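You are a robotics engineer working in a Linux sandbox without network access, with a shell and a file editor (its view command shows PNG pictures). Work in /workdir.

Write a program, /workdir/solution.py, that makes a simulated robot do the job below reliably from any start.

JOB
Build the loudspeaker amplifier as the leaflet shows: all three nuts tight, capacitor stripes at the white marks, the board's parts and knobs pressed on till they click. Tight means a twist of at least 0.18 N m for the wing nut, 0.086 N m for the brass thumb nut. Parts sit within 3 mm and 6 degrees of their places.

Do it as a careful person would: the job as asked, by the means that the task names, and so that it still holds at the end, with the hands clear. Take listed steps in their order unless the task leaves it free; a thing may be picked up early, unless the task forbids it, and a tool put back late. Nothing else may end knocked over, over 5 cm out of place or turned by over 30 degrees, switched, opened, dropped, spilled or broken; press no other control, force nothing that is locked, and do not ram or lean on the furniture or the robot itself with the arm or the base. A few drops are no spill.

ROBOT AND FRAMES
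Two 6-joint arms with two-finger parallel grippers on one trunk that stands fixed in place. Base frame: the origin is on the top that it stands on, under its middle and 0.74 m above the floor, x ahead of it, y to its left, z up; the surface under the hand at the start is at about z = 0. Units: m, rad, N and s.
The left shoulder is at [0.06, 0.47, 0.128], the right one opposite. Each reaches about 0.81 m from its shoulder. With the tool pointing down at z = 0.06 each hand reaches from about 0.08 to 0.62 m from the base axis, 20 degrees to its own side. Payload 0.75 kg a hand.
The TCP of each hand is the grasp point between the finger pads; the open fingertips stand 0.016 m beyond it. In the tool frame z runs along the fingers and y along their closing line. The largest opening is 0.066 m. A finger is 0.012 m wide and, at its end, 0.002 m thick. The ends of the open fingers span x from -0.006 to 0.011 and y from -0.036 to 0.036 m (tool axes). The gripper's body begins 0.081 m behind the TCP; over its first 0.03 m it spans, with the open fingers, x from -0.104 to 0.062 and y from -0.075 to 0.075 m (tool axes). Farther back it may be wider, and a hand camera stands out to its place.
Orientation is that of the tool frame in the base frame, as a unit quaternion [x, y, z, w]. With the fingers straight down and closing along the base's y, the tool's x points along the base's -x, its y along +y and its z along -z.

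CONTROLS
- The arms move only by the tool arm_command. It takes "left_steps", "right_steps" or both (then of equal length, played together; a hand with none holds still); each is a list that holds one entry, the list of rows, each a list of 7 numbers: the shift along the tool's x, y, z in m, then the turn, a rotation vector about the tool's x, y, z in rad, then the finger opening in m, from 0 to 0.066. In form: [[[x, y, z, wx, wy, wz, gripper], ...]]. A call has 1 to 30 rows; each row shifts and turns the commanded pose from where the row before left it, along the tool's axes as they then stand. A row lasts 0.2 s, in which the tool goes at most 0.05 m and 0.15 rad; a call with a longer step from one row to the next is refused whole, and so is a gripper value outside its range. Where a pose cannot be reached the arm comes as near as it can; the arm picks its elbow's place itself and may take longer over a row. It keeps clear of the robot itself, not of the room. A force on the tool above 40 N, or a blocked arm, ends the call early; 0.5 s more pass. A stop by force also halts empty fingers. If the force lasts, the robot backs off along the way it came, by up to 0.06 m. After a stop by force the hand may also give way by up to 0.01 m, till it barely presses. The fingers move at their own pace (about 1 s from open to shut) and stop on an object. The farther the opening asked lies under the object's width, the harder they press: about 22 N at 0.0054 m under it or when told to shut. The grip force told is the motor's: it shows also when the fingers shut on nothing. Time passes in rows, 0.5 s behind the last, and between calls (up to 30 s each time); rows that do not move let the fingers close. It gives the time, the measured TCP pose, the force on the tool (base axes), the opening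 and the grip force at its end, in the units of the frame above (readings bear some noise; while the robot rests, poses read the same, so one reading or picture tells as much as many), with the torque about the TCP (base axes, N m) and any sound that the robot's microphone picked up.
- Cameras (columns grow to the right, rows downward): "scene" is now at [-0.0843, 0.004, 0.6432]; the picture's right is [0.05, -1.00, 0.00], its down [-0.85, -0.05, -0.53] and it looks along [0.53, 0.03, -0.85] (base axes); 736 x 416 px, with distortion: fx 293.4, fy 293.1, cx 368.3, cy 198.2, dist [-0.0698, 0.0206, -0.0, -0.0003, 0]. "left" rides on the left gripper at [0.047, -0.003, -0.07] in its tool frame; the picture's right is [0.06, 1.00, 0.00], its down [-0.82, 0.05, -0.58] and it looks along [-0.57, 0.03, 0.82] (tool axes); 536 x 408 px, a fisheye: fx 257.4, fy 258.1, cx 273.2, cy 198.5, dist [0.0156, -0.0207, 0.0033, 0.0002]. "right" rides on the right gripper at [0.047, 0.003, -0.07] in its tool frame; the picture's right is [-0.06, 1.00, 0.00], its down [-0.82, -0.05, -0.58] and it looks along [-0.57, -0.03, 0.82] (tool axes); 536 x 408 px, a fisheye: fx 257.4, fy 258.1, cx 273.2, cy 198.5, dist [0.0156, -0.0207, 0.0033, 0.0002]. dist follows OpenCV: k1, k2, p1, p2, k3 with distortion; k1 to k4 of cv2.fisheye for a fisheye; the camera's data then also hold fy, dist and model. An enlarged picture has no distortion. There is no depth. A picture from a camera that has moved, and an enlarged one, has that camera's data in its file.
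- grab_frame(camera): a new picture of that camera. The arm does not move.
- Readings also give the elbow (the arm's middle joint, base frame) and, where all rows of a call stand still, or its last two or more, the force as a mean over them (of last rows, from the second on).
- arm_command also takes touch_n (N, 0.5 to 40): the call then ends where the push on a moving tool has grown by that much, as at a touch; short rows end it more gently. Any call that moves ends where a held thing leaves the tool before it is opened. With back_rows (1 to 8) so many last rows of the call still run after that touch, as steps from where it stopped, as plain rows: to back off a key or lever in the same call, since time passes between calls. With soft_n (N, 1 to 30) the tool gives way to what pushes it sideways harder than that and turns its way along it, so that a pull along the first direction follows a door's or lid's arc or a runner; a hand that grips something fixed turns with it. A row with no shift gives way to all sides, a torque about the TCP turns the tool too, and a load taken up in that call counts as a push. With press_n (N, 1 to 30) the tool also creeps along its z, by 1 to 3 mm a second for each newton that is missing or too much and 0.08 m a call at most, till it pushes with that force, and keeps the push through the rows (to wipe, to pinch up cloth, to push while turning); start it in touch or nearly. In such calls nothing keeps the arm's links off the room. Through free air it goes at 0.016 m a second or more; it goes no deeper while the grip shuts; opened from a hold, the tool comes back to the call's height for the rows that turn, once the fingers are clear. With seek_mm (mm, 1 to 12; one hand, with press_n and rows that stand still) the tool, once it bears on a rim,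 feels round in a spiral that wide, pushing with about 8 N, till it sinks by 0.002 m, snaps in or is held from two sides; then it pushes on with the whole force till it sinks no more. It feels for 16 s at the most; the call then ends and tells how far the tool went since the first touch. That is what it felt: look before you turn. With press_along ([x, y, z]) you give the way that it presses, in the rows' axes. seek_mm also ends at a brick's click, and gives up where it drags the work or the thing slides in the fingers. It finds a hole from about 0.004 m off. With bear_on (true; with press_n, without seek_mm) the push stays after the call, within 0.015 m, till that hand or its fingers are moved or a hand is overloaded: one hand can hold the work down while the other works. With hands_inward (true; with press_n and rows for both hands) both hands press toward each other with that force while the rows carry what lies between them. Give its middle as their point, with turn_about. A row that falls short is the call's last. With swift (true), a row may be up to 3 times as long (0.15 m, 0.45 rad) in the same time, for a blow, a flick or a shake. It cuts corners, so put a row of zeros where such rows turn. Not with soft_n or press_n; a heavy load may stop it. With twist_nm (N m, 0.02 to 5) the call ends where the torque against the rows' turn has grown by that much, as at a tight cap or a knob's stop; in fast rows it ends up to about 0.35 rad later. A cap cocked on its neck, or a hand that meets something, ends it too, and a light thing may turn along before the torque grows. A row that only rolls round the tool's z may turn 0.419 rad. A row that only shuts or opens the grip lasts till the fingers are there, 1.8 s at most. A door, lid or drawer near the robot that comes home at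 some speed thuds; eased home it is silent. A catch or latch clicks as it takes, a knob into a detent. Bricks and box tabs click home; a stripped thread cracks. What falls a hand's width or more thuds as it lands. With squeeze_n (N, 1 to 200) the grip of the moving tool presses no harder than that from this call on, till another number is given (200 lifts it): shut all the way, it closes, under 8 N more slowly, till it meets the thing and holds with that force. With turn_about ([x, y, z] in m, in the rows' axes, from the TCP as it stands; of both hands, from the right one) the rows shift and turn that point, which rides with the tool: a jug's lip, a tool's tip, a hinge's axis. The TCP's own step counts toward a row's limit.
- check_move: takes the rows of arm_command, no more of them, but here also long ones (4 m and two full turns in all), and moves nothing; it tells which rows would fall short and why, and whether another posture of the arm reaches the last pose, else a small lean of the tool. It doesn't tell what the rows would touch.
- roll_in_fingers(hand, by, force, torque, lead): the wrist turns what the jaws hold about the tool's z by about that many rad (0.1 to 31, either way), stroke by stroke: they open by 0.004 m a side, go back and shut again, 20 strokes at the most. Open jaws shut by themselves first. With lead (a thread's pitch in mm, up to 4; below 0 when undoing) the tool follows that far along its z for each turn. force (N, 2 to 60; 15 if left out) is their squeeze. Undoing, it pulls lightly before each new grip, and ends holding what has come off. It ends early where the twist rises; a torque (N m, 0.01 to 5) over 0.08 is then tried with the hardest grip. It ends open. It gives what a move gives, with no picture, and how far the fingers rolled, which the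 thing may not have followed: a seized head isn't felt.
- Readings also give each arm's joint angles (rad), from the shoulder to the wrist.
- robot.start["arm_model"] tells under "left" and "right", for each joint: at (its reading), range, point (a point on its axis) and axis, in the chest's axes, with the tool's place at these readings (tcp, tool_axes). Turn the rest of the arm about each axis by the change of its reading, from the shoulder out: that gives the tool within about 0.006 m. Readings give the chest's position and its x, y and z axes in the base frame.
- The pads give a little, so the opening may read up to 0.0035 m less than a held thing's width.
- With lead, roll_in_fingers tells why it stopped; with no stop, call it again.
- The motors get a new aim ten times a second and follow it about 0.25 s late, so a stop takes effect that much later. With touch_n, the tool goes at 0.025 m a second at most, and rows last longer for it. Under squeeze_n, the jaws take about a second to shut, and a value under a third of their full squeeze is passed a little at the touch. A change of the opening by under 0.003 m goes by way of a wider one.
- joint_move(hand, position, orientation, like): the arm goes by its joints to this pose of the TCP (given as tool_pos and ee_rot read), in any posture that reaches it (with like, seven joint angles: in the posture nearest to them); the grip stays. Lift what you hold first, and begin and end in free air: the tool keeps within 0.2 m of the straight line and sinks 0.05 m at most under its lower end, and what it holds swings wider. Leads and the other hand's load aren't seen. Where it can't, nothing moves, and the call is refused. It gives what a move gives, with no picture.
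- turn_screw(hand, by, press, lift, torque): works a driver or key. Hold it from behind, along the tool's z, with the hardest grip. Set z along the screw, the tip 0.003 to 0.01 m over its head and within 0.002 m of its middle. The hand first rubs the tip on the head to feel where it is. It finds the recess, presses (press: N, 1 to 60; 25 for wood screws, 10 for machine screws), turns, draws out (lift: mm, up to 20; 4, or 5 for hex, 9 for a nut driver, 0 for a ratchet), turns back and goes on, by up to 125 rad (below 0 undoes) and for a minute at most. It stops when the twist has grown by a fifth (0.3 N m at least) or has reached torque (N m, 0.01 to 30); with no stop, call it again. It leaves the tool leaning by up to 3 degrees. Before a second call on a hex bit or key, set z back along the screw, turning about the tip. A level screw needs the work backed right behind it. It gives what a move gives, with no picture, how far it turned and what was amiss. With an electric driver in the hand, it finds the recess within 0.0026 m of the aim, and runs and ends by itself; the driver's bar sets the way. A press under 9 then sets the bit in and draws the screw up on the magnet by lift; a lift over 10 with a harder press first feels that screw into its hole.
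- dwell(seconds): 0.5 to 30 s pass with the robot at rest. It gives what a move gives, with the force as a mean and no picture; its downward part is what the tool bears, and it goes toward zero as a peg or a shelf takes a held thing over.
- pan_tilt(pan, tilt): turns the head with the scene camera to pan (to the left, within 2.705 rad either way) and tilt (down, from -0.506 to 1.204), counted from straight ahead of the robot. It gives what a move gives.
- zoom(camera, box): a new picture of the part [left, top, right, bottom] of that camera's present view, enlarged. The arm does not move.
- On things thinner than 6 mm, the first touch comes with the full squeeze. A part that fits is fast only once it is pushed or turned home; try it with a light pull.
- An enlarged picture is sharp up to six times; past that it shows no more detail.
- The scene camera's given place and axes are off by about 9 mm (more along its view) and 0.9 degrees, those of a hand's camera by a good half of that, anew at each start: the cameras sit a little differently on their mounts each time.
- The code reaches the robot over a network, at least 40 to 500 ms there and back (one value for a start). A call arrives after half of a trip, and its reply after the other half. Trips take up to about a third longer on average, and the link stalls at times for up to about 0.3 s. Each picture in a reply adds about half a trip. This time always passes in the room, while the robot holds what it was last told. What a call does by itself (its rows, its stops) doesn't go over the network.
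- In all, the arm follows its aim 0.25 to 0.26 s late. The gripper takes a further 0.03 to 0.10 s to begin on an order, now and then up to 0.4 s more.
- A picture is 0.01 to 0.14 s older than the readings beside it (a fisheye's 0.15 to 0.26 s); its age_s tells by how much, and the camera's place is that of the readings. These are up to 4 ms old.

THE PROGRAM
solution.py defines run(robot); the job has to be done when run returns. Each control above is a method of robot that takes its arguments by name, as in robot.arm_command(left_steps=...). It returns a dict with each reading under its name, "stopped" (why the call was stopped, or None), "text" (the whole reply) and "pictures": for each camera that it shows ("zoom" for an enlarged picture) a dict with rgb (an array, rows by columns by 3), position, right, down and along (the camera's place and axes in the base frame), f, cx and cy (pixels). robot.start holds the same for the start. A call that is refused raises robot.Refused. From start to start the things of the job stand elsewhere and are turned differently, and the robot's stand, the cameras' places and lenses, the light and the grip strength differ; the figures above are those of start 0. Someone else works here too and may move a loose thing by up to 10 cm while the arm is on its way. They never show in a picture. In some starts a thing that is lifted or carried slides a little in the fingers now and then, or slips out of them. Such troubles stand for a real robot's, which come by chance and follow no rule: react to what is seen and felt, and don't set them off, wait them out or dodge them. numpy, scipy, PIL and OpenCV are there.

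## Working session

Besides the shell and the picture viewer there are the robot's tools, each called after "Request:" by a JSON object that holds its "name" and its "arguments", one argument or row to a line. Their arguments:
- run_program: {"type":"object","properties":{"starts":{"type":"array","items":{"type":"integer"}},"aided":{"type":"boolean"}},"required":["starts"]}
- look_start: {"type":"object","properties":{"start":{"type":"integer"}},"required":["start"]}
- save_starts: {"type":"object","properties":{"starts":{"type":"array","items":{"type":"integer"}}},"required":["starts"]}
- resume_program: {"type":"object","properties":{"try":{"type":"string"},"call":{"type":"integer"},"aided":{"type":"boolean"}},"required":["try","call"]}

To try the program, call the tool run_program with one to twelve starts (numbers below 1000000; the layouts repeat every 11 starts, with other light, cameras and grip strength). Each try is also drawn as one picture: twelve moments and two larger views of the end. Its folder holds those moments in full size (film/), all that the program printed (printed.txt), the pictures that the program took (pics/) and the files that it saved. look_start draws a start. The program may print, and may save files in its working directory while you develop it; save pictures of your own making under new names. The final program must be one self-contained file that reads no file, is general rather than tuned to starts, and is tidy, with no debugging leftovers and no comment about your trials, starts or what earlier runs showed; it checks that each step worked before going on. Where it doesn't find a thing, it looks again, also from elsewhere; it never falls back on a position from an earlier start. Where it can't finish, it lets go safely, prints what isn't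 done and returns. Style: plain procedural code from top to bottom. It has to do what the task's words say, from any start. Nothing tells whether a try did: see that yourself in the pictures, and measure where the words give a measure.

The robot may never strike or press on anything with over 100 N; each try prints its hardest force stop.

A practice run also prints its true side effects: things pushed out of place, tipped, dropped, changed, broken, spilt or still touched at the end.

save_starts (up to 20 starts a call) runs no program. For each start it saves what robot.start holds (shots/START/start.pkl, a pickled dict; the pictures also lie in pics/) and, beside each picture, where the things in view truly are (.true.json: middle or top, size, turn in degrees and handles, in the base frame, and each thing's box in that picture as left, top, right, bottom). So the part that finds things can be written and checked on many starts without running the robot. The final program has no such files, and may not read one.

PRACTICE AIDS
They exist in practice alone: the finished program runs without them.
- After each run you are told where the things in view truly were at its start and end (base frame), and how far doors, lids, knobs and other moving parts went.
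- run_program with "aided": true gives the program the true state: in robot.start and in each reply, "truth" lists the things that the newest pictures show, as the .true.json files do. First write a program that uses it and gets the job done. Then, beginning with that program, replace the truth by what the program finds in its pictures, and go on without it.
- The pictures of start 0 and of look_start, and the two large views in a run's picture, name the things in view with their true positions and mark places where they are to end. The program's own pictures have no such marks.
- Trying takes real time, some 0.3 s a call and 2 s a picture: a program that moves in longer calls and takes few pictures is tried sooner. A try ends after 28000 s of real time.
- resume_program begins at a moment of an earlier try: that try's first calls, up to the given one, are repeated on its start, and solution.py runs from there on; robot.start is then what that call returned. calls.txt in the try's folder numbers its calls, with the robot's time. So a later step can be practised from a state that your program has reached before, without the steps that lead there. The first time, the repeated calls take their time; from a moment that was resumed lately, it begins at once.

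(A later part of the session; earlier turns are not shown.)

Request:
{"name": "run_program", "arguments": {
  "starts": [157,158,159,160,161,162,163,164,166,167,168,176],
  "aided": false
}}

```text
start 157: the program ran to its end; ended at 1819 s after 1064 calls; force stops 0; side effects: none; picture: runs/026_start157/film.png
truly, at the start (base frame, m): amplifier chassis middle [0.305, 0.057, 0.028], turned -85.0 degrees; rubber pad middle [0.443, 0.358, 0.022], turned -90.0 degrees; ring transformer middle [0.585, 0.399, 0.015], turned 93.0 degrees; clamp disc middle [0.443, 0.262, 0.022], turned -90.0 degrees; green amplifier board middle [0.226, 0.304, 0.03], turned -107.0 degrees; white spacer middle [0.469, 0.025, 0.006], turned -175.0 degrees; white spacer middle [0.421, -0.031, 0.006], turned -16.0 degrees; white spacer middle [0.514, -0.327, 0.006], turned -118.0 degrees; white spacer middle [0.181, -0.047, 0.006], turned 84.0 degrees; wing nut middle [0.18, -0.274, 0.009], turned -180.0 degrees; brass thumb nut middle [0.093, -0.046, 0.007], turned -11.0 degrees; blue filter capacitor middle [0.41, -0.143, 0.026], turned -90.0 degrees; brass thumb nut middle [0.275, -0.184, 0.021], turned -22.0 degrees; blue filter capacitor middle [0.41, -0.195, 0.026], turned -90.0 degrees; black heat sink middle [0.123, -0.144, 0.007], turned 105.0 degrees; red tone card middle [0.365, -0.156, 0.025], turned -90.0 degrees
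truly, at the end (base frame, m): amplifier chassis middle [0.301, 0.061, 0.028], turned -83.0 degrees; rubber pad middle [0.291, 0.15, 0.009], turned -128.0 degrees; ring transformer middle [0.292, 0.15, 0.026], turned 42.0 degrees; clamp disc middle [0.292, 0.15, 0.042], turned -148.0 degrees; green amplifier board middle [0.226, 0.304, 0.03], turned -107.0 degrees; white spacer middle [0.345, 0.082, 0.014], turned 179.0 degrees; white spacer middle [0.27, -0.059, 0.014], turned -21.0 degrees; white spacer middle [0.584, -0.359, 0.006], turned -116.0 degrees; white spacer middle [0.361, -0.049, 0.014], turned 81.0 degrees; wing nut middle [0.291, 0.151, 0.052], turned 36.0 degrees; brass thumb nut middle [0.093, -0.046, 0.007], turned -11.0 degrees; blue filter capacitor middle [0.41, -0.143, 0.026], turned -90.0 degrees; brass thumb nut middle [0.275, -0.184, 0.021], turned -22.0 degrees; blue filter capacitor middle [0.41, -0.195, 0.026], turned -90.0 degrees; black heat sink middle [0.123, -0.144, 0.007], turned 105.0 degrees; red tone card middle [0.365, -0.156, 0.025], turned -90.0 degrees
The wing nut resists a twist of 0.35 N m.
Trouble with the spacer: the spacer is not where it was
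Trouble with the spacer: the spacer is not where it was
Trouble with the spacer: the fingers did not close on the spacer as they should
Trouble with the spacer: the spacer is not where it was
Trouble with the spacer: the spacer is not where it was
Trouble with the spacer: the fingers do not get round the spacer
Trouble with the spacer: the spacer is not where it was
Trouble with the spacer: the spacer is not where it was
Trouble with the spacer: the spacer is not where it was
Trouble with the spacer: the spacer is not where it was
Trouble with the spacer: the spacer is not where it was
Trouble with the spacer: stopped in row 22 (right hand): the arm was blocked (arm near the robot's body); the commanded pose is now the measured one
Trouble with the spacer: the spacer is not where it was
Trouble with the spacer: the spacer is not where it was
Trouble with the spacer: the spacer is not where it was
Stopped: the spacer does not go on
Not done: spacer, board, thumb nut, capacitor, sink, card, fuse, red knob, black knob

start 158: the program ran to its end; ended at 2255 s after 1257 calls; force stops 0; side effects: none; picture: runs/026_start158/film.png
truly, at the start (base frame, m): amplifier chassis middle [0.291, 0.113, 0.028], turned -3.0 degrees; rubber pad middle [0.389, 0.364, 0.022], turned -88.0 degrees; ring transformer middle [0.321, 0.313, 0.023], turned -88.0 degrees; clamp disc middle [0.393, 0.268, 0.022], turned -88.0 degrees; green amplifier board middle [0.106, 0.276, 0.021], turned 4.0 degrees; white spacer middle [0.529, -0.141, 0.006], turned 31.0 degrees; white spacer middle [0.329, -0.273, 0.006], turned 37.0 degrees; white spacer middle [0.073, 0.078, 0.006], turned 83.0 degrees; white spacer middle [0.204, -0.006, 0.006], turned -67.0 degrees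; wing nut middle [0.303, -0.205, 0.023], turned 117.0 degrees; brass thumb nut middle [0.231, -0.095, 0.021], turned -81.0 degrees; blue filter capacitor middle [0.475, -0.012, 0.018], turned -6.0 degrees; brass thumb nut middle [0.285, -0.165, 0.021], turned -23.0 degrees; blue filter capacitor middle [0.469, -0.09, 0.018], turned 163.0 degrees; black heat sink middle [0.116, -0.069, 0.007], turned 68.0 degrees; red tone card middle [0.365, -0.106, 0.025], turned -90.0 degrees
truly, at the end (base frame, m): amplifier chassis middle [0.288, 0.116, 0.028], turned -5.0 degrees; rubber pad middle [0.198, 0.123, 0.009], turned -139.0 degrees; ring transformer middle [0.198, 0.122, 0.026], turned -125.0 degrees; clamp disc middle [0.198, 0.124, 0.042], turned -125.0 degrees; green amplifier board middle [0.338, 0.112, 0.031], turned -5.0 degrees; white spacer middle [0.4, 0.06, 0.014], turned 83.0 degrees; white spacer middle [0.407, 0.152, 0.014], turned 51.0 degrees; white spacer middle [0.276, 0.163, 0.014], turned -1.0 degrees; white spacer middle [0.268, 0.071, 0.014], turned -157.0 degrees; wing nut middle [0.198, 0.123, 0.052], turned -167.0 degrees; brass thumb nut middle [0.407, 0.153, 0.029], turned -74.0 degrees; blue filter capacitor middle [0.294, 0.117, 0.035], turned -5.0 degrees; brass thumb nut middle [0.268, 0.071, 0.029], turned 103.0 degrees; blue filter capacitor middle [0.296, 0.145, 0.035], turned -5.0 degrees; black heat sink middle [0.353, 0.153, 0.035], turned 175.0 degrees; red tone card middle [0.382, 0.114, 0.043], turned 175.0 degrees
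The wing nut resists a twist of 0.27 N m.
Trouble with the board: stopped in row 8 (left hand): the held thing left the tool; the commanded pose is now the measured one
The thumb nut resists a twist of 0.15 N m.
The thumb nut resists a twist of 0.16 N m.
The thumb nut resists a twist of 0.17 N m.
The thumb nut resists a twist of 0.19 N m.
The amplifier is built.

start 159: the program ran to its end; ended at 3312 s after 1551 calls; force stops 0; side effects: none; picture: runs/026_start159/film.png
truly, at the start (base frame, m): amplifier chassis middle [0.289, 0.029, 0.028], turned 176.0 degrees; rubber pad middle [0.443, 0.356, 0.022], turned -90.0 degrees; ring transformer middle [0.562, 0.359, 0.015], turned -58.0 degrees; clamp disc middle [0.443, 0.26, 0.022], turned -90.0 degrees; green amplifier board middle [0.198, 0.218, 0.022], turned 53.0 degrees; white spacer middle [0.341, -0.191, 0.02], turned 120.0 degrees; white spacer middle [0.128, -0.299, 0.006], turned 126.0 degrees; white spacer middle [0.032, -0.102, 0.006], turned -148.0 degrees; white spacer middle [0.411, -0.193, 0.02], turned -44.0 degrees; wing nut middle [0.251, -0.286, 0.009], turned 64.0 degrees; brass thumb nut middle [0.265, -0.134, 0.021], turned -92.0 degrees; blue filter capacitor middle [0.4, -0.139, 0.026], turned -92.0 degrees; brass thumb nut middle [0.263, -0.186, 0.021], turned -92.0 degrees; blue filter capacitor middle [0.488, -0.058, 0.018], turned -70.0 degrees; black heat sink middle [0.416, -0.3, 0.007], turned 166.0 degrees; red tone card middle [0.354, -0.151, 0.025], turned -92.0 degrees
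truly, at the end (base frame, m): amplifier chassis middle [0.287, 0.034, 0.028], turned 180.0 degrees; rubber pad middle [0.376, 0.034, 0.009], turned -150.0 degrees; ring transformer middle [0.377, 0.034, 0.026], turned -89.0 degrees; clamp disc middle [0.377, 0.034, 0.042], turned -118.0 degrees; green amplifier board middle [0.237, 0.033, 0.031], turned -180.0 degrees; white spacer middle [0.303, -0.012, 0.014], turned 137.0 degrees; white spacer middle [0.171, 0.08, 0.014], turned 92.0 degrees; white spacer middle [0.171, -0.012, 0.014], turned 3.0 degrees; wing nut middle [0.377, 0.034, 0.052], turned 50.0 degrees; brass thumb nut middle [0.303, 0.08, 0.029], turned -117.0 degrees; blue filter capacitor middle [0.281, 0.003, 0.034], turned -180.0 degrees; brass thumb nut middle [0.171, -0.012, 0.029], turned 11.0 degrees; blue filter capacitor middle [0.281, 0.033, 0.035], turned -180.0 degrees; black heat sink middle [0.225, -0.009, 0.035], turned -180.0 degrees; red tone card middle [0.194, 0.027, 0.042], turned 0.0 degrees; orange blade fuse middle [0.27, 0.067, 0.034], turned 0.0 degrees
Trouble with the pad: stopped in row 9 (left hand): the held thing left the tool; the commanded pose is now the measured one
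The wing nut resists a twist of 0.35 N m.
The thumb nut resists a twist of 0.16 N m.
The thumb nut resists a twist of 0.16 N m.
The thumb nut resists a twist of 0.15 N m.
The thumb nut resists a twist of 0.12 N m.
Trouble with the sink: the sink has not stayed on its seat
Trouble with the sink: the sink is not where it was
Trouble with the sink: the sink is not where it was
Trouble with the sink: the sink is not where it was
Trouble with the sink: the sink is not where it was
Trouble with the sink: the sink is not where it was
Trouble with the sink: the sink is not where it was
Trouble with the sink: the sink is not where it was
Trouble with the sink: the sink is not where it was
Stopped: the sink does not go on
Not done: sink, black knob

start 160: the program ran to its end; ended at 1970 s after 1026 calls; force stops 0; side effects: none; picture: runs/026_start160/film.png
truly, at the start (base frame, m): amplifier chassis middle [0.259, 0.022, 0.028], turned 3.0 degrees; rubber pad middle [0.416, 0.341, 0.022], turned -94.0 degrees; ring transformer middle [0.332, 0.361, 0.023], turned 167.0 degrees; clamp disc middle [0.409, 0.245, 0.022], turned -94.0 degrees; green amplifier board middle [0.199, 0.269, 0.029], turned 179.0 degrees; white spacer middle [0.145, 0.18, 0.006], turned 132.0 degrees; white spacer middle [0.19, -0.249, 0.006], turned -79.0 degrees; white spacer middle [0.127, -0.08, 0.006], turned -127.0 degrees; white spacer middle [0.16, -0.088, 0.006], turned -107.0 degrees; wing nut middle [0.249, -0.302, 0.009], turned -42.0 degrees; brass thumb nut middle [0.232, -0.125, 0.021], turned -172.0 degrees; blue filter capacitor middle [0.461, -0.119, 0.018], turned 13.0 degrees; brass thumb nut middle [0.275, -0.195, 0.021], turned -90.0 degrees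; blue filter capacitor middle [0.486, -0.166, 0.018], turned -34.0 degrees; black heat sink middle [0.448, -0.03, 0.007], turned -141.0 degrees; red tone card middle [0.365, -0.156, 0.025], turned -90.0 degrees
truly, at the end (base frame, m): amplifier chassis middle [0.257, 0.022, 0.028], turned 3.0 degrees; rubber pad middle [0.167, 0.016, 0.009], turned -147.0 degrees; ring transformer middle [0.167, 0.017, 0.026], turned 120.0 degrees; clamp disc middle [0.167, 0.016, 0.042], turned 178.0 degrees; green amplifier board middle [0.307, 0.024, 0.031], turned 3.0 degrees; white spacer middle [0.37, 0.074, 0.014], turned 177.0 degrees; white spacer middle [0.375, -0.017, 0.014], turned 66.0 degrees; white spacer middle [0.243, -0.026, 0.014], turned -140.0 degrees; white spacer middle [0.238, 0.066, 0.014], turned -87.0 degrees; wing nut middle [0.167, 0.017, 0.052], turned 178.0 degrees; brass thumb nut middle [0.37, 0.074, 0.029], turned -46.0 degrees; blue filter capacitor middle [0.263, 0.023, 0.034], turned 3.0 degrees; brass thumb nut middle [0.243, -0.025, 0.029], turned 1.0 degrees; blue filter capacitor middle [0.261, 0.053, 0.035], turned 3.0 degrees; black heat sink middle [0.317, 0.067, 0.035], turned 3.0 degrees; red tone card middle [0.351, 0.033, 0.044], turned 4.0 degrees
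Trouble with the wing nut: the wing nut is not where it was
The wing nut resists a twist of 0.31 N m.
The thumb nut resists a twist of 0.12 N m.
The thumb nut resists a twist of 0.15 N m.
The thumb nut resists a twist of 0.15 N m.
The thumb nut resists a twist of 0.18 N m.
The amplifier is built.

start 161: the program ran to its end; ended at 1943 s after 1049 calls; force stops 0; side effects: none; picture: runs/026_start161/film.png
truly, at the start (base frame, m): amplifier chassis middle [0.275, 0.055, 0.028], turned -90.0 degrees; rubber pad middle [0.357, 0.417, 0.022], turned -70.0 degrees; ring transformer middle [0.438, 0.08, 0.015], turned 155.0 degrees; clamp disc middle [0.39, 0.326, 0.022], turned -70.0 degrees; green amplifier board middle [0.198, 0.29, 0.029], turned -87.0 degrees; white spacer middle [0.321, -0.196, 0.02], turned 130.0 degrees; white spacer middle [0.475, -0.001, 0.006], turned -112.0 degrees; white spacer middle [0.549, -0.235, 0.006], turned -129.0 degrees; white spacer middle [0.475, -0.263, 0.006], turned 145.0 degrees; wing nut middle [0.243, -0.297, 0.009], turned 77.0 degrees; brass thumb nut middle [0.125, -0.071, 0.007], turned -115.0 degrees; blue filter capacitor middle [0.432, -0.082, 0.011], turned -3.0 degrees; brass thumb nut middle [0.241, -0.187, 0.021], turned 163.0 degrees; blue filter capacitor middle [0.462, -0.194, 0.011], turned 89.0 degrees; black heat sink middle [0.085, -0.17, 0.007], turned -3.0 degrees; red tone card middle [0.365, -0.156, 0.025], turned -90.0 degrees
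truly, at the end (base frame, m): amplifier chassis middle [0.269, 0.055, 0.028], turned -90.0 degrees; rubber pad middle [0.269, 0.144, 0.009], turned -116.0 degrees; ring transformer middle [0.269, 0.144, 0.026], turned 141.0 degrees; clamp disc middle [0.269, 0.145, 0.042], turned -119.0 degrees; green amplifier board middle [0.27, 0.004, 0.031], turned -90.0 degrees; white spacer middle [0.224, -0.061, 0.014], turned 132.0 degrees; white spacer middle [0.224, 0.07, 0.014], turned -115.0 degrees; white spacer middle [0.316, -0.06, 0.014], turned 175.0 degrees; wing nut middle [0.269, 0.145, 0.052], turned -160.0 degrees; brass thumb nut middle [0.316, -0.061, 0.029], turned -60.0 degrees; blue filter capacitor middle [0.271, 0.048, 0.035], turned -90.0 degrees; brass thumb nut middle [0.223, 0.07, 0.029], turned -102.0 degrees; blue filter capacitor middle [0.3, 0.048, 0.035], turned -90.0 degrees; black heat sink middle [0.312, -0.008, 0.035], turned 90.0 degrees; red tone card middle [0.276, -0.039, 0.043], turned -90.0 degrees; orange blade fuse middle [0.236, 0.036, 0.035], turned -90.0 degrees
The wing nut resists a twist of 0.29 N m.
The thumb nut resists a twist of 0.13 N m.
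The thumb nut resists a twist of 0.18 N m.
The thumb nut resists a twist of 0.12 N m.
The thumb nut resists a twist of 0.18 N m.
Trouble with the black knob: the black knob has not stayed on its seat
The amplifier is built.

start 162: the program ran to its end; ended at 2101 s after 1207 calls; force stops 0; side effects: none; picture: runs/026_start162/film.png
truly, at the start (base frame, m): amplifier chassis middle [0.28, 0.08, 0.028], turned 178.0 degrees; rubber pad middle [0.44, 0.335, 0.022], turned -92.0 degrees; ring transformer middle [0.409, 0.48, 0.015], turned 148.0 degrees; clamp disc middle [0.437, 0.239, 0.022], turned -92.0 degrees; green amplifier board middle [0.161, 0.309, 0.021], turned 52.0 degrees; white spacer middle [0.396, -0.141, 0.02], turned -76.0 degrees; white spacer middle [0.326, -0.233, 0.02], turned 19.0 degrees; white spacer middle [0.207, -0.306, 0.006], turned -156.0 degrees; white spacer middle [0.064, -0.244, 0.006], turned 103.0 degrees; wing nut middle [0.275, -0.247, 0.023], turned -90.0 degrees; brass thumb nut middle [0.228, -0.169, 0.021], turned 85.0 degrees; blue filter capacitor middle [0.458, -0.054, 0.018], turned 13.0 degrees; brass thumb nut middle [0.275, -0.195, 0.021], turned -90.0 degrees; blue filter capacitor middle [0.474, -0.195, 0.011], turned 91.0 degrees; black heat sink middle [0.117, -0.198, 0.007], turned -116.0 degrees; red tone card middle [0.365, -0.156, 0.025], turned -90.0 degrees
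truly, at the end (base frame, m): amplifier chassis middle [0.277, 0.083, 0.028], turned -179.0 degrees; rubber pad middle [0.366, 0.086, 0.009], turned -119.0 degrees; ring transformer middle [0.368, 0.085, 0.026], turned 149.0 degrees; clamp disc middle [0.367, 0.085, 0.042], turned -151.0 degrees; green amplifier board middle [0.227, 0.082, 0.031], turned -179.0 degrees; white spacer middle [0.16, 0.127, 0.014], turned 2.0 degrees; white spacer middle [0.162, 0.034, 0.014], turned 52.0 degrees; white spacer middle [0.294, 0.038, 0.014], turned 74.0 degrees; wing nut middle [0.367, 0.086, 0.052], turned 24.0 degrees; brass thumb nut middle [0.162, 0.034, 0.029], turned 167.0 degrees; blue filter capacitor middle [0.272, 0.053, 0.034], turned -179.0 degrees; brass thumb nut middle [0.292, 0.13, 0.029], turned -62.0 degrees; blue filter capacitor middle [0.272, 0.082, 0.035], turned -179.0 degrees; black heat sink middle [0.216, 0.04, 0.035], turned -179.0 degrees; red tone card middle [0.183, 0.075, 0.042], turned 1.0 degrees; orange blade fuse middle [0.259, 0.117, 0.034], turned 1.0 degrees
The wing nut resists a twist of 0.34 N m.
The thumb nut resists a twist of 0.15 N m.
The thumb nut resists a twist of 0.18 N m.
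The thumb nut resists a twist of 0.20 N m.
The thumb nut resists a twist of 0.14 N m.
The thumb nut resists a twist of 0.15 N m.
Trouble with the sink: the sink has not stayed on its seat
The amplifier is built.

start 163: the program ran to its end; ended at 1981 s after 1134 calls; force stops 0; side effects: none; picture: runs/026_start163/film.png
truly, at the start (base frame, m): amplifier chassis middle [0.288, 0.147, 0.028], turned -91.0 degrees; rubber pad middle [0.416, 0.519, 0.022], turned -82.0 degrees; ring transformer middle [0.608, 0.489, 0.015], turned -31.0 degrees; clamp disc middle [0.429, 0.424, 0.022], turned -82.0 degrees; green amplifier board middle [0.251, 0.449, 0.029], turned -82.0 degrees; white spacer middle [0.119, -0.17, 0.006], turned 27.0 degrees; white spacer middle [0.215, -0.036, 0.02], turned 89.0 degrees; white spacer middle [0.058, 0.066, 0.006], turned 73.0 degrees; white spacer middle [0.188, 0.187, 0.006], turned 55.0 degrees; wing nut middle [0.236, -0.243, 0.009], turned -150.0 degrees; brass thumb nut middle [0.234, -0.07, 0.021], turned -47.0 degrees; blue filter capacitor middle [0.41, -0.043, 0.026], turned -90.0 degrees; brass thumb nut middle [0.165, -0.099, 0.007], turned 66.0 degrees; blue filter capacitor middle [0.41, -0.095, 0.026], turned -90.0 degrees; black heat sink middle [0.446, 0.21, 0.007], turned -158.0 degrees; red tone card middle [0.365, -0.056, 0.025], turned -90.0 degrees
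truly, at the end (base frame, m): amplifier chassis middle [0.281, 0.15, 0.028], turned -93.0 degrees; rubber pad middle [0.285, 0.24, 0.009], turned -145.0 degrees; ring transformer middle [0.286, 0.24, 0.026], turned -94.0 degrees; clamp disc middle [0.284, 0.24, 0.042], turned -134.0 degrees; green amplifier board middle [0.279, 0.101, 0.031], turned -93.0 degrees; white spacer middle [0.322, 0.033, 0.014], turned -1.0 degrees; white spacer middle [0.23, 0.036, 0.014], turned 117.0 degrees; white spacer middle [0.236, 0.169, 0.014], turned 101.0 degrees; wing nut middle [0.285, 0.24, 0.052], turned 40.0 degrees; brass thumb nut middle [0.322, 0.032, 0.029], turned -83.0 degrees; blue filter capacitor middle [0.282, 0.144, 0.035], turned -93.0 degrees; brass thumb nut middle [0.236, 0.168, 0.029], turned 23.0 degrees; blue filter capacitor middle [0.311, 0.143, 0.035], turned -93.0 degrees; black heat sink middle [0.32, 0.086, 0.035], turned -93.0 degrees; red tone card middle [0.282, 0.057, 0.043], turned -93.0 degrees; orange blade fuse middle [0.246, 0.134, 0.035], turned -93.0 degrees
The wing nut resists a twist of 0.33 N m.
The thumb nut resists a twist of 0.15 N m.
The thumb nut resists a twist of 0.14 N m.
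The thumb nut resists a twist of 0.17 N m.
The thumb nut resists a twist of 0.09 N m.
The thumb nut resists a twist of 0.10 N m.
Trouble with the capacitor: the capacitor has not stayed on its seat
The amplifier is built.

start 164: the program ran to its end; ended at 1655 s after 1006 calls; force stops 0; side effects: none; picture: runs/026_start164/film.png
truly, at the start (base frame, m): amplifier chassis middle [0.298, 0.057, 0.028], turned -74.0 degrees; rubber pad middle [0.429, 0.387, 0.022], turned -88.0 degrees; ring transformer middle [0.561, 0.357, 0.015], turned 85.0 degrees; clamp disc middle [0.432, 0.291, 0.022], turned -88.0 degrees; green amplifier board middle [0.234, 0.313, 0.029], turned 13.0 degrees; white spacer middle [0.469, 0.066, 0.006], turned 12.0 degrees; white spacer middle [0.3, -0.31, 0.006], turned 63.0 degrees; white spacer middle [0.478, -0.087, 0.006], turned -156.0 degrees; white spacer middle [0.5, -0.27, 0.006], turned 140.0 degrees; wing nut middle [0.19, -0.297, 0.009], turned 127.0 degrees; brass thumb nut middle [0.08, -0.01, 0.007], turned -119.0 degrees; blue filter capacitor middle [0.41, -0.143, 0.026], turned -90.0 degrees; brass thumb nut middle [0.212, -0.164, 0.021], turned -61.0 degrees; blue filter capacitor middle [0.41, -0.195, 0.026], turned -90.0 degrees; black heat sink middle [0.144, -0.063, 0.007], turned -6.0 degrees; red tone card middle [0.365, -0.156, 0.025], turned -90.0 degrees
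truly, at the end (base frame, m): amplifier chassis middle [0.296, 0.057, 0.028], turned -75.0 degrees; rubber pad middle [0.272, 0.144, 0.009], turned -134.0 degrees; ring transformer middle [0.272, 0.145, 0.026], turned 116.0 degrees; clamp disc middle [0.273, 0.145, 0.042], turned -136.0 degrees; green amplifier board middle [0.308, 0.009, 0.031], turned -75.0 degrees; white spacer middle [0.336, 0.084, 0.014], turned 15.0 degrees; white spacer middle [0.37, -0.043, 0.014], turned 96.0 degrees; white spacer middle [0.247, 0.061, 0.014], turned -151.0 degrees; white spacer middle [0.282, -0.067, 0.014], turned 171.0 degrees; wing nut middle [0.272, 0.144, 0.052], turned -150.0 degrees; brass thumb nut middle [0.247, 0.06, 0.029], turned -67.0 degrees; blue filter capacitor middle [0.298, 0.052, 0.035], turned -75.0 degrees; brass thumb nut middle [0.37, -0.043, 0.029], turned -5.0 degrees; blue filter capacitor middle [0.326, 0.059, 0.035], turned -75.0 degrees; black heat sink middle [0.352, 0.009, 0.035], turned 105.0 degrees; red tone card middle [0.326, -0.031, 0.042], turned -75.0 degrees
The wing nut resists a twist of 0.30 N m.
The thumb nut resists a twist of 0.13 N m.
The thumb nut resists a twist of 0.16 N m.
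The thumb nut resists a twist of 0.16 N m.
The thumb nut resists a twist of 0.17 N m.
The amplifier is built.

start 166: the program ran to its end; ended at 1710 s after 1034 calls; force stops 0; side effects: none; picture: runs/026_start166/film.png
truly, at the start (base frame, m): amplifier chassis middle [0.202, 0.058, 0.028], turned -90.0 degrees; rubber pad middle [0.442, 0.38, 0.022], turned -102.0 degrees; ring transformer middle [0.343, 0.262, 0.023], turned -5.0 degrees; clamp disc middle [0.422, 0.286, 0.022], turned -102.0 degrees; green amplifier board middle [0.263, 0.37, 0.029], turned -102.0 degrees; white spacer middle [0.14, -0.149, 0.006], turned 107.0 degrees; white spacer middle [0.149, -0.179, 0.006], turned 82.0 degrees; white spacer middle [0.401, -0.352, 0.006], turned 174.0 degrees; white spacer middle [0.374, 0.051, 0.006], turned -20.0 degrees; wing nut middle [0.25, -0.236, 0.023], turned -67.0 degrees; brass thumb nut middle [0.085, 0.0, 0.007], turned 147.0 degrees; blue filter capacitor middle [0.368, -0.037, 0.018], turned 150.0 degrees; brass thumb nut middle [0.292, -0.19, 0.021], turned -92.0 degrees; blue filter capacitor middle [0.427, -0.194, 0.026], turned -92.0 degrees; black heat sink middle [0.071, -0.24, 0.007], turned 126.0 degrees; red tone card middle [0.383, -0.153, 0.025], turned -92.0 degrees
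truly, at the end (base frame, m): amplifier chassis middle [0.196, 0.06, 0.028], turned -91.0 degrees; rubber pad middle [0.198, 0.149, 0.009], turned -150.0 degrees; ring transformer middle [0.198, 0.15, 0.026], turned -37.0 degrees; clamp disc middle [0.197, 0.15, 0.042], turned -165.0 degrees; green amplifier board middle [0.196, 0.009, 0.031], turned -91.0 degrees; white spacer middle [0.24, -0.056, 0.014], turned 87.0 degrees; white spacer middle [0.242, 0.075, 0.014], turned 68.0 degrees; white spacer middle [0.148, -0.055, 0.014], turned -127.0 degrees; white spacer middle [0.15, 0.077, 0.014], turned -62.0 degrees; wing nut middle [0.198, 0.15, 0.052], turned 13.0 degrees; brass thumb nut middle [0.15, 0.077, 0.029], turned -169.0 degrees; blue filter capacitor middle [0.198, 0.053, 0.035], turned -91.0 degrees; brass thumb nut middle [0.24, -0.057, 0.029], turned -6.0 degrees; blue filter capacitor middle [0.227, 0.053, 0.034], turned -91.0 degrees; black heat sink middle [0.238, -0.003, 0.035], turned -91.0 degrees; red tone card middle [0.201, -0.034, 0.043], turned -91.0 degrees
The wing nut resists a twist of 0.29 N m.
The thumb nut resists a twist of 0.18 N m.
The thumb nut resists a twist of 0.22 N m.
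The thumb nut resists a twist of 0.20 N m.
The thumb nut resists a twist of 0.18 N m.
Trouble with the sink: the sink has not stayed on its seat
The amplifier is built.

start 167: the program ran to its end; ended at 1802 s after 1031 calls; force stops 0; side effects: none; picture: runs/026_start167/film.png
truly, at the start (base frame, m): amplifier chassis middle [0.301, -0.002, 0.028], turned 1.0 degrees; rubber pad middle [0.336, 0.305, 0.022], turned -101.0 degrees; ring transformer middle [0.552, 0.369, 0.015], turned 33.0 degrees; clamp disc middle [0.319, 0.21, 0.022], turned -101.0 degrees; green amplifier board middle [0.035, 0.245, 0.021], turned 42.0 degrees; white spacer middle [0.476, 0.131, 0.006], turned 47.0 degrees; white spacer middle [0.188, -0.331, 0.006], turned 179.0 degrees; white spacer middle [0.428, -0.161, 0.006], turned -103.0 degrees; white spacer middle [0.158, -0.213, 0.006], turned -32.0 degrees; wing nut middle [0.263, -0.263, 0.023], turned 69.0 degrees; brass thumb nut middle [0.239, -0.129, 0.021], turned 30.0 degrees; blue filter capacitor middle [0.475, -0.065, 0.018], turned -94.0 degrees; brass thumb nut middle [0.258, -0.19, 0.021], turned -88.0 degrees; blue filter capacitor middle [0.466, -0.22, 0.018], turned -43.0 degrees; black heat sink middle [0.351, -0.329, 0.007], turned 72.0 degrees; red tone card middle [0.346, -0.147, 0.025], turned -88.0 degrees
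truly, at the end (base frame, m): amplifier chassis middle [0.299, -0.001, 0.028], turned 2.0 degrees; rubber pad middle [0.21, -0.005, 0.009], turned -146.0 degrees; ring transformer middle [0.21, -0.005, 0.026], turned -40.0 degrees; clamp disc middle [0.21, -0.005, 0.042], turned -161.0 degrees; green amplifier board middle [0.349, 0.0, 0.031], turned 2.0 degrees; white spacer middle [0.282, 0.044, 0.014], turned 51.0 degrees; white spacer middle [0.286, -0.048, 0.014], turned -163.0 degrees; white spacer middle [0.414, 0.049, 0.014], turned 123.0 degrees; white spacer middle [0.417, -0.043, 0.014], turned -27.0 degrees; wing nut middle [0.209, -0.004, 0.052], turned -67.0 degrees; brass thumb nut middle [0.414, 0.049, 0.029], turned -59.0 degrees; blue filter capacitor middle [0.304, 0.029, 0.035], turned 2.0 degrees; brass thumb nut middle [0.285, -0.048, 0.029], turned 4.0 degrees; blue filter capacitor middle [0.305, 0.0, 0.034], turned 2.0 degrees; black heat sink middle [0.36, 0.042, 0.035], turned -178.0 degrees; red tone card middle [0.393, 0.007, 0.043], turned -178.0 degrees
The wing nut resists a twist of 0.30 N m.
The thumb nut resists a twist of 0.17 N m.
The thumb nut resists a twist of 0.18 N m.
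The thumb nut resists a twist of 0.14 N m.
The thumb nut resists a twist of 0.17 N m.
The amplifier is built.

start 168: the program ran to its end; ended at 1843 s after 1011 calls; force stops 0; side effects: none; picture: runs/026_start168/film.png
truly, at the start (base frame, m): amplifier chassis middle [0.305, 0.057, 0.028], turned -85.0 degrees; rubber pad middle [0.443, 0.358, 0.022], turned -90.0 degrees; ring transformer middle [0.585, 0.399, 0.015], turned 93.0 degrees; clamp disc middle [0.443, 0.262, 0.022], turned -90.0 degrees; green amplifier board middle [0.226, 0.304, 0.03], turned -107.0 degrees; white spacer middle [0.469, 0.025, 0.006], turned -175.0 degrees; white spacer middle [0.421, -0.031, 0.006], turned -16.0 degrees; white spacer middle [0.514, -0.327, 0.006], turned -118.0 degrees; white spacer middle [0.181, -0.047, 0.006], turned 84.0 degrees; wing nut middle [0.18, -0.274, 0.009], turned -180.0 degrees; brass thumb nut middle [0.093, -0.046, 0.007], turned -11.0 degrees; blue filter capacitor middle [0.41, -0.143, 0.026], turned -90.0 degrees; brass thumb nut middle [0.275, -0.184, 0.021], turned -22.0 degrees; blue filter capacitor middle [0.41, -0.195, 0.026], turned -90.0 degrees; black heat sink middle [0.123, -0.144, 0.007], turned 105.0 degrees; red tone card middle [0.365, -0.156, 0.025], turned -90.0 degrees
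truly, at the end (base frame, m): amplifier chassis middle [0.299, 0.059, 0.028], turned -84.0 degrees; rubber pad middle [0.29, 0.148, 0.009], turned -129.0 degrees; ring transformer middle [0.29, 0.148, 0.026], turned 41.0 degrees; clamp disc middle [0.289, 0.148, 0.042], turned -102.0 degrees; green amplifier board middle [0.304, 0.01, 0.031], turned -84.0 degrees; white spacer middle [0.251, 0.07, 0.014], turned -22.0 degrees; white spacer middle [0.266, -0.061, 0.014], turned -125.0 degrees; white spacer middle [0.358, -0.051, 0.014], turned 65.0 degrees; wing nut middle [0.289, 0.149, 0.052], turned -148.0 degrees; brass thumb nut middle [0.251, 0.07, 0.029], turned 128.0 degrees; blue filter capacitor middle [0.3, 0.054, 0.035], turned -84.0 degrees; brass thumb nut middle [0.357, -0.051, 0.029], turned 52.0 degrees; blue filter capacitor middle [0.329, 0.057, 0.034], turned -84.0 degrees; black heat sink middle [0.347, 0.003, 0.035], turned 96.0 degrees; red tone card middle [0.314, -0.033, 0.043], turned -84.0 degrees; orange blade fuse middle [0.266, 0.038, 0.035], turned 96.0 degrees
Trouble with the wing nut: the wing nut is not where it was
The wing nut resists a twist of 0.34 N m.
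The thumb nut resists a twist of 0.18 N m.
The thumb nut resists a twist of 0.13 N m.
The thumb nut resists a twist of 0.16 N m.
The thumb nut resists a twist of 0.16 N m.
The amplifier is built.

start 176: the program ran to its end; ended at 2331 s after 1216 calls; force stops 0; side effects: none; picture: runs/026_start176/film.png
truly, at the start (base frame, m): amplifier chassis middle [0.375, -0.003, 0.028], turned -1.0 degrees; rubber pad middle [0.374, 0.428, 0.022], turned -67.0 degrees; ring transformer middle [0.454, 0.132, 0.015], turned 179.0 degrees; clamp disc middle [0.412, 0.34, 0.022], turned -67.0 degrees; green amplifier board middle [0.224, 0.225, 0.024], turned -133.0 degrees; white spacer middle [0.391, 0.108, 0.006], turned -73.0 degrees; white spacer middle [0.367, -0.101, 0.006], turned 85.0 degrees; white spacer middle [0.398, -0.182, 0.02], turned -150.0 degrees; white spacer middle [0.53, -0.193, 0.006], turned 69.0 degrees; wing nut middle [0.275, -0.247, 0.023], turned -90.0 degrees; brass thumb nut middle [0.278, -0.121, 0.021], turned -94.0 degrees; blue filter capacitor middle [0.465, -0.152, 0.011], turned 89.0 degrees; brass thumb nut middle [0.275, -0.195, 0.021], turned -90.0 degrees; blue filter capacitor middle [0.493, -0.21, 0.018], turned -150.0 degrees; black heat sink middle [0.163, -0.329, 0.007], turned -100.0 degrees; red tone card middle [0.365, -0.156, 0.025], turned -90.0 degrees
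truly, at the end (base frame, m): amplifier chassis middle [0.37, -0.004, 0.028], turned 2.0 degrees; rubber pad middle [0.281, -0.007, 0.009], turned -124.0 degrees; ring transformer middle [0.281, -0.007, 0.026], turned 151.0 degrees; clamp disc middle [0.281, -0.007, 0.042], turned -111.0 degrees; green amplifier board middle [0.42, -0.002, 0.031], turned 1.0 degrees; white spacer middle [0.354, 0.041, 0.014], turned -83.0 degrees; white spacer middle [0.488, -0.047, 0.014], turned -111.0 degrees; white spacer middle [0.357, -0.05, 0.014], turned -118.0 degrees; wing nut middle [0.281, -0.007, 0.052], turned -30.0 degrees; brass thumb nut middle [0.485, 0.046, 0.029], turned 99.0 degrees; blue filter capacitor middle [0.376, 0.027, 0.034], turned 1.0 degrees; brass thumb nut middle [0.356, -0.05, 0.029], turned 0.0 degrees; blue filter capacitor middle [0.376, -0.002, 0.034], turned 1.0 degrees; black heat sink middle [0.431, 0.04, 0.035], turned -179.0 degrees; red tone card middle [0.464, 0.005, 0.043], turned -179.0 degrees; orange blade fuse middle [0.39, -0.037, 0.035], turned -179.0 degrees
The wing nut resists a twist of 0.32 N m.
The thumb nut resists a twist of 0.16 N m.
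The thumb nut resists a twist of 0.18 N m.
The thumb nut resists a twist of 0.19 N m.
The thumb nut resists a twist of 0.19 N m.
Trouble with the fuse: the fuse has not stayed on its seat
The amplifier is built.
```

```bash
cd /workdir; grep -n "TROUBLE\|found \|MOVE spacer\|second look\|REPLAN\|RESCUE\|no plan" runs/026_start157/notes.txt | sed -n 12,75p | cut -c1-170; grep -n "def in_work_area" -A12 src/e_survey.py
```

```text
25:[24 p21 8s 1m] found spacer 4 [array([ 0.53, -0.33, -0.  ]), array([ 0.43, -0.03, -0.  ]), array([ 0.48,  0.03, -0.  ]), array([ 0.19, -0.05, -0.  ])]
27:[24 p21 8s 1m] found wing nut 1 [array([ 0.19, -0.27, -0.  ])]
304:[305 p73 567s 14m] MOVE spacer right 0.00133 seat [ 0.37 -0.05  0.01] lean 0 w 0.012 None
338:[335 p79 608s 15m] MOVE spacer right 0.00914 seat [ 0.28 -0.06  0.01] lean 0 w 0.012 None
342:[338 p81 613s 15m] second look 0.000756 []
343:[338 p81 613s 15m] TROUBLE spacer the spacer is not where it was
349:[359 p101 618s 15m] found spacer 1 []
351:[359 p101 618s 15m] MOVE spacer right 0.0218 seat [ 0.28 -0.06  0.01] lean 5 w 0.012 None
381:[385 p107 660s 16m] MOVE spacer left 0.13 seat [0.35 0.08 0.01] lean 10 w 0.012 None
438:[431 p121 748s 17m] MOVE spacer right 6.54 rest [ 0.42 -0.24  0.02] lean 95 w 0.012 None
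442:[434 p123 752s 17m] second look 0.0905 []
443:[434 p123 752s 17m] TROUBLE spacer the spacer is not where it was
450:[458 p143 760s 18m] found spacer 1 []
477:[476 p151 819s 19m] MOVE spacer right 7.29 rest [ 0.41 -0.25  0.02] lean 90 w 0.012 None
481:[479 p153 823s 19m] second look 0.246 []
488:[485 p153 832s 19m] TROUBLE spacer the fingers did not close on the spacer as they should
495:[510 p173 843s 19m] found spacer 1 [array([ 0.29, -0.36,  0.01])]
497:[510 p173 843s 19m] MOVE spacer right 7.45 rest [ 0.42 -0.24  0.02] lean 85 w 0.012 None
501:[513 p175 853s 19m] second look 0.0802 []
502:[513 p175 853s 19m] TROUBLE spacer the spacer is not where it was
509:[537 p195 861s 19m] found spacer 1 []
558:[574 p210 970s 21m] MOVE spacer right 4.83 seat [0.26 0.07 0.01] lean 40 w 0.012 None
563:[578 p212 982s 21m] second look 0.0197 []
564:[578 p212 982s 21m] TROUBLE spacer the spacer is not where it was
571:[602 p232 992s 21m] found spacer 1 []
620:[641 p247 1118s 23m] no plan spacer [ 0.38 -0.05  0.01] [0 0] [391 245] 16
621:[641 p247 1118s 23m] RESCUE right 2.23 0.015
626:[645 p249 1129s 23m] second look 0.222 [(np.float64(0.41), array([ -13.,   -2.,    0.,   -0.,    0., -207.]))]
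627:[645 p249 1129s 23m] REPLAN [ -10.45   -0.93   -0.01    1.73   -0.88 -495.03]
629:[645 p249 1129s 23m] MOVE spacer right 6.84 rest [ 0.42 -0.24  0.02] lean 90 w 0.012 None
633:[648 p251 1133s 23m] second look 0.346 []
638:[652 p251 1140s 23m] TROUBLE spacer the fingers do not get round the spacer
645:[676 p271 1148s 24m] MOVE spacer left 6.24 seat [0.26 0.07 0.01] lean 45 w 0.012 None
649:[679 p273 1159s 24m] second look 0 []
650:[679 p273 1159s 24m] TROUBLE spacer the spacer is not where it was
658:[704 p293 1171s 24m] found spacer 1 []
691:[728 p303 1242s 25m] MOVE spacer right 0.332 seat [0.26 0.07 0.01] lean 20 w 0.012 None
695:[732 p305 1252s 25m] second look 0.139 []
696:[732 p305 1252s 25m] TROUBLE spacer the spacer is not where it was
702:[754 p325 1261s 25m] found spacer 1 []
748:[789 p339 1364s 27m] MOVE spacer right 6.77 rest [ 0.36 -0.25  0.02] lean 100 w 0.012 None
753:[793 p341 1376s 27m] second look 0.207 []
754:[793 p341 1376s 27m] TROUBLE spacer the spacer is not where it was
761:[817 p361 1387s 27m] found spacer 1 []
785:[833 p368 1437s 28m] MOVE spacer right 7.85 rest [ 0.42 -0.24  0.02] lean 90 w 0.012 None
789:[836 p370 1440s 28m] second look 0.097 []
790:[836 p370 1440s 28m] TROUBLE spacer the spacer is not where it was
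797:[861 p390 1452s 28m] found spacer 1 []
824:[878 p398 1503s 29m] MOVE spacer right 5.25 seat [0.26 0.07 0.01] lean 50 w 0.012 None
828:[882 p400 1512s 29m] second look 0.154 []
829:[882 p400 1512s 29m] REPLAN [-7.18  3.62  0.35  0.1  -4.8  75.91]
831:[882 p400 1512s 29m] MOVE spacer left 1.89 seat [0.26 0.07 0.01] lean 45 w 0.012 None
836:[888 p402 1530s 29m] second look 0.0898 []
837:[888 p402 1530s 29m] REPLAN [-5.95  0.9   0.22  0.37 -3.48  7.08]
839:[888 p402 1530s 29m] MOVE spacer left 1.24 seat [0.26 0.07 0.01] lean 40 w 0.012 None
843:[891 p404 1533s 29m] second look 0.126 []
844:[891 p404 1533s 29m] TROUBLE spacer the spacer is not where it was
851:[916 p424 1546s 29m] found spacer 1 []
903:[954 p440 1653s 31m] no plan spacer [ 0.03 -0.06  0.01] [0 0] [391 245] 16
904:[954 p440 1653s 31m] RESCUE right 6.37 0.016
907:[956 p440 1663s 31m] TROUBLE spacer stopped in row 22 (right hand): the arm was blocked (arm near the robot's body); the commanded pose is now the measured one
913:[977 p460 1667s 31m] found spacer 1 [array([ 0.03, -0.06,  0.01])]
915:[977 p460 1667s 31m] no plan spacer [ 0.03 -0.06  0.01] [0 0] [391 245] 16
916:[977 p460 1667s 31m] RESCUE right 5.82 0.016
170:def in_work_area(points):
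171-    x, y = points[..., 0], points[..., 1]
172-    inside = (x > -0.07) & (x < 0.68) & (y > WORLD['kit edge'] - 0.02) & (y < WORLD['wall'] - 0.01)
173-    for foot, right, left in WORLD['leaflets']:
174-        inside &= (x < foot) | (y < right - 0.6 * (x - foot)) | (y > left + 0.6 * (x - foot))
175-    for cx, cy, radius in ((0, 0, 0.055), (0.05, 0.47, 0.105), (0.05, -0.47, 0.105)):
176-        inside &= np.hypot(x - cx, y - cy) > radius
177-    return inside
178-
179-
180-def sight_near(picture, spots, points, reach):
181-    """Which of the lines of sight through these pixels pass within reach of any of the points."""
182-    towards = np.reshape(points, (-1, 1, 3)) - picture['pose'][:3, 3]
```

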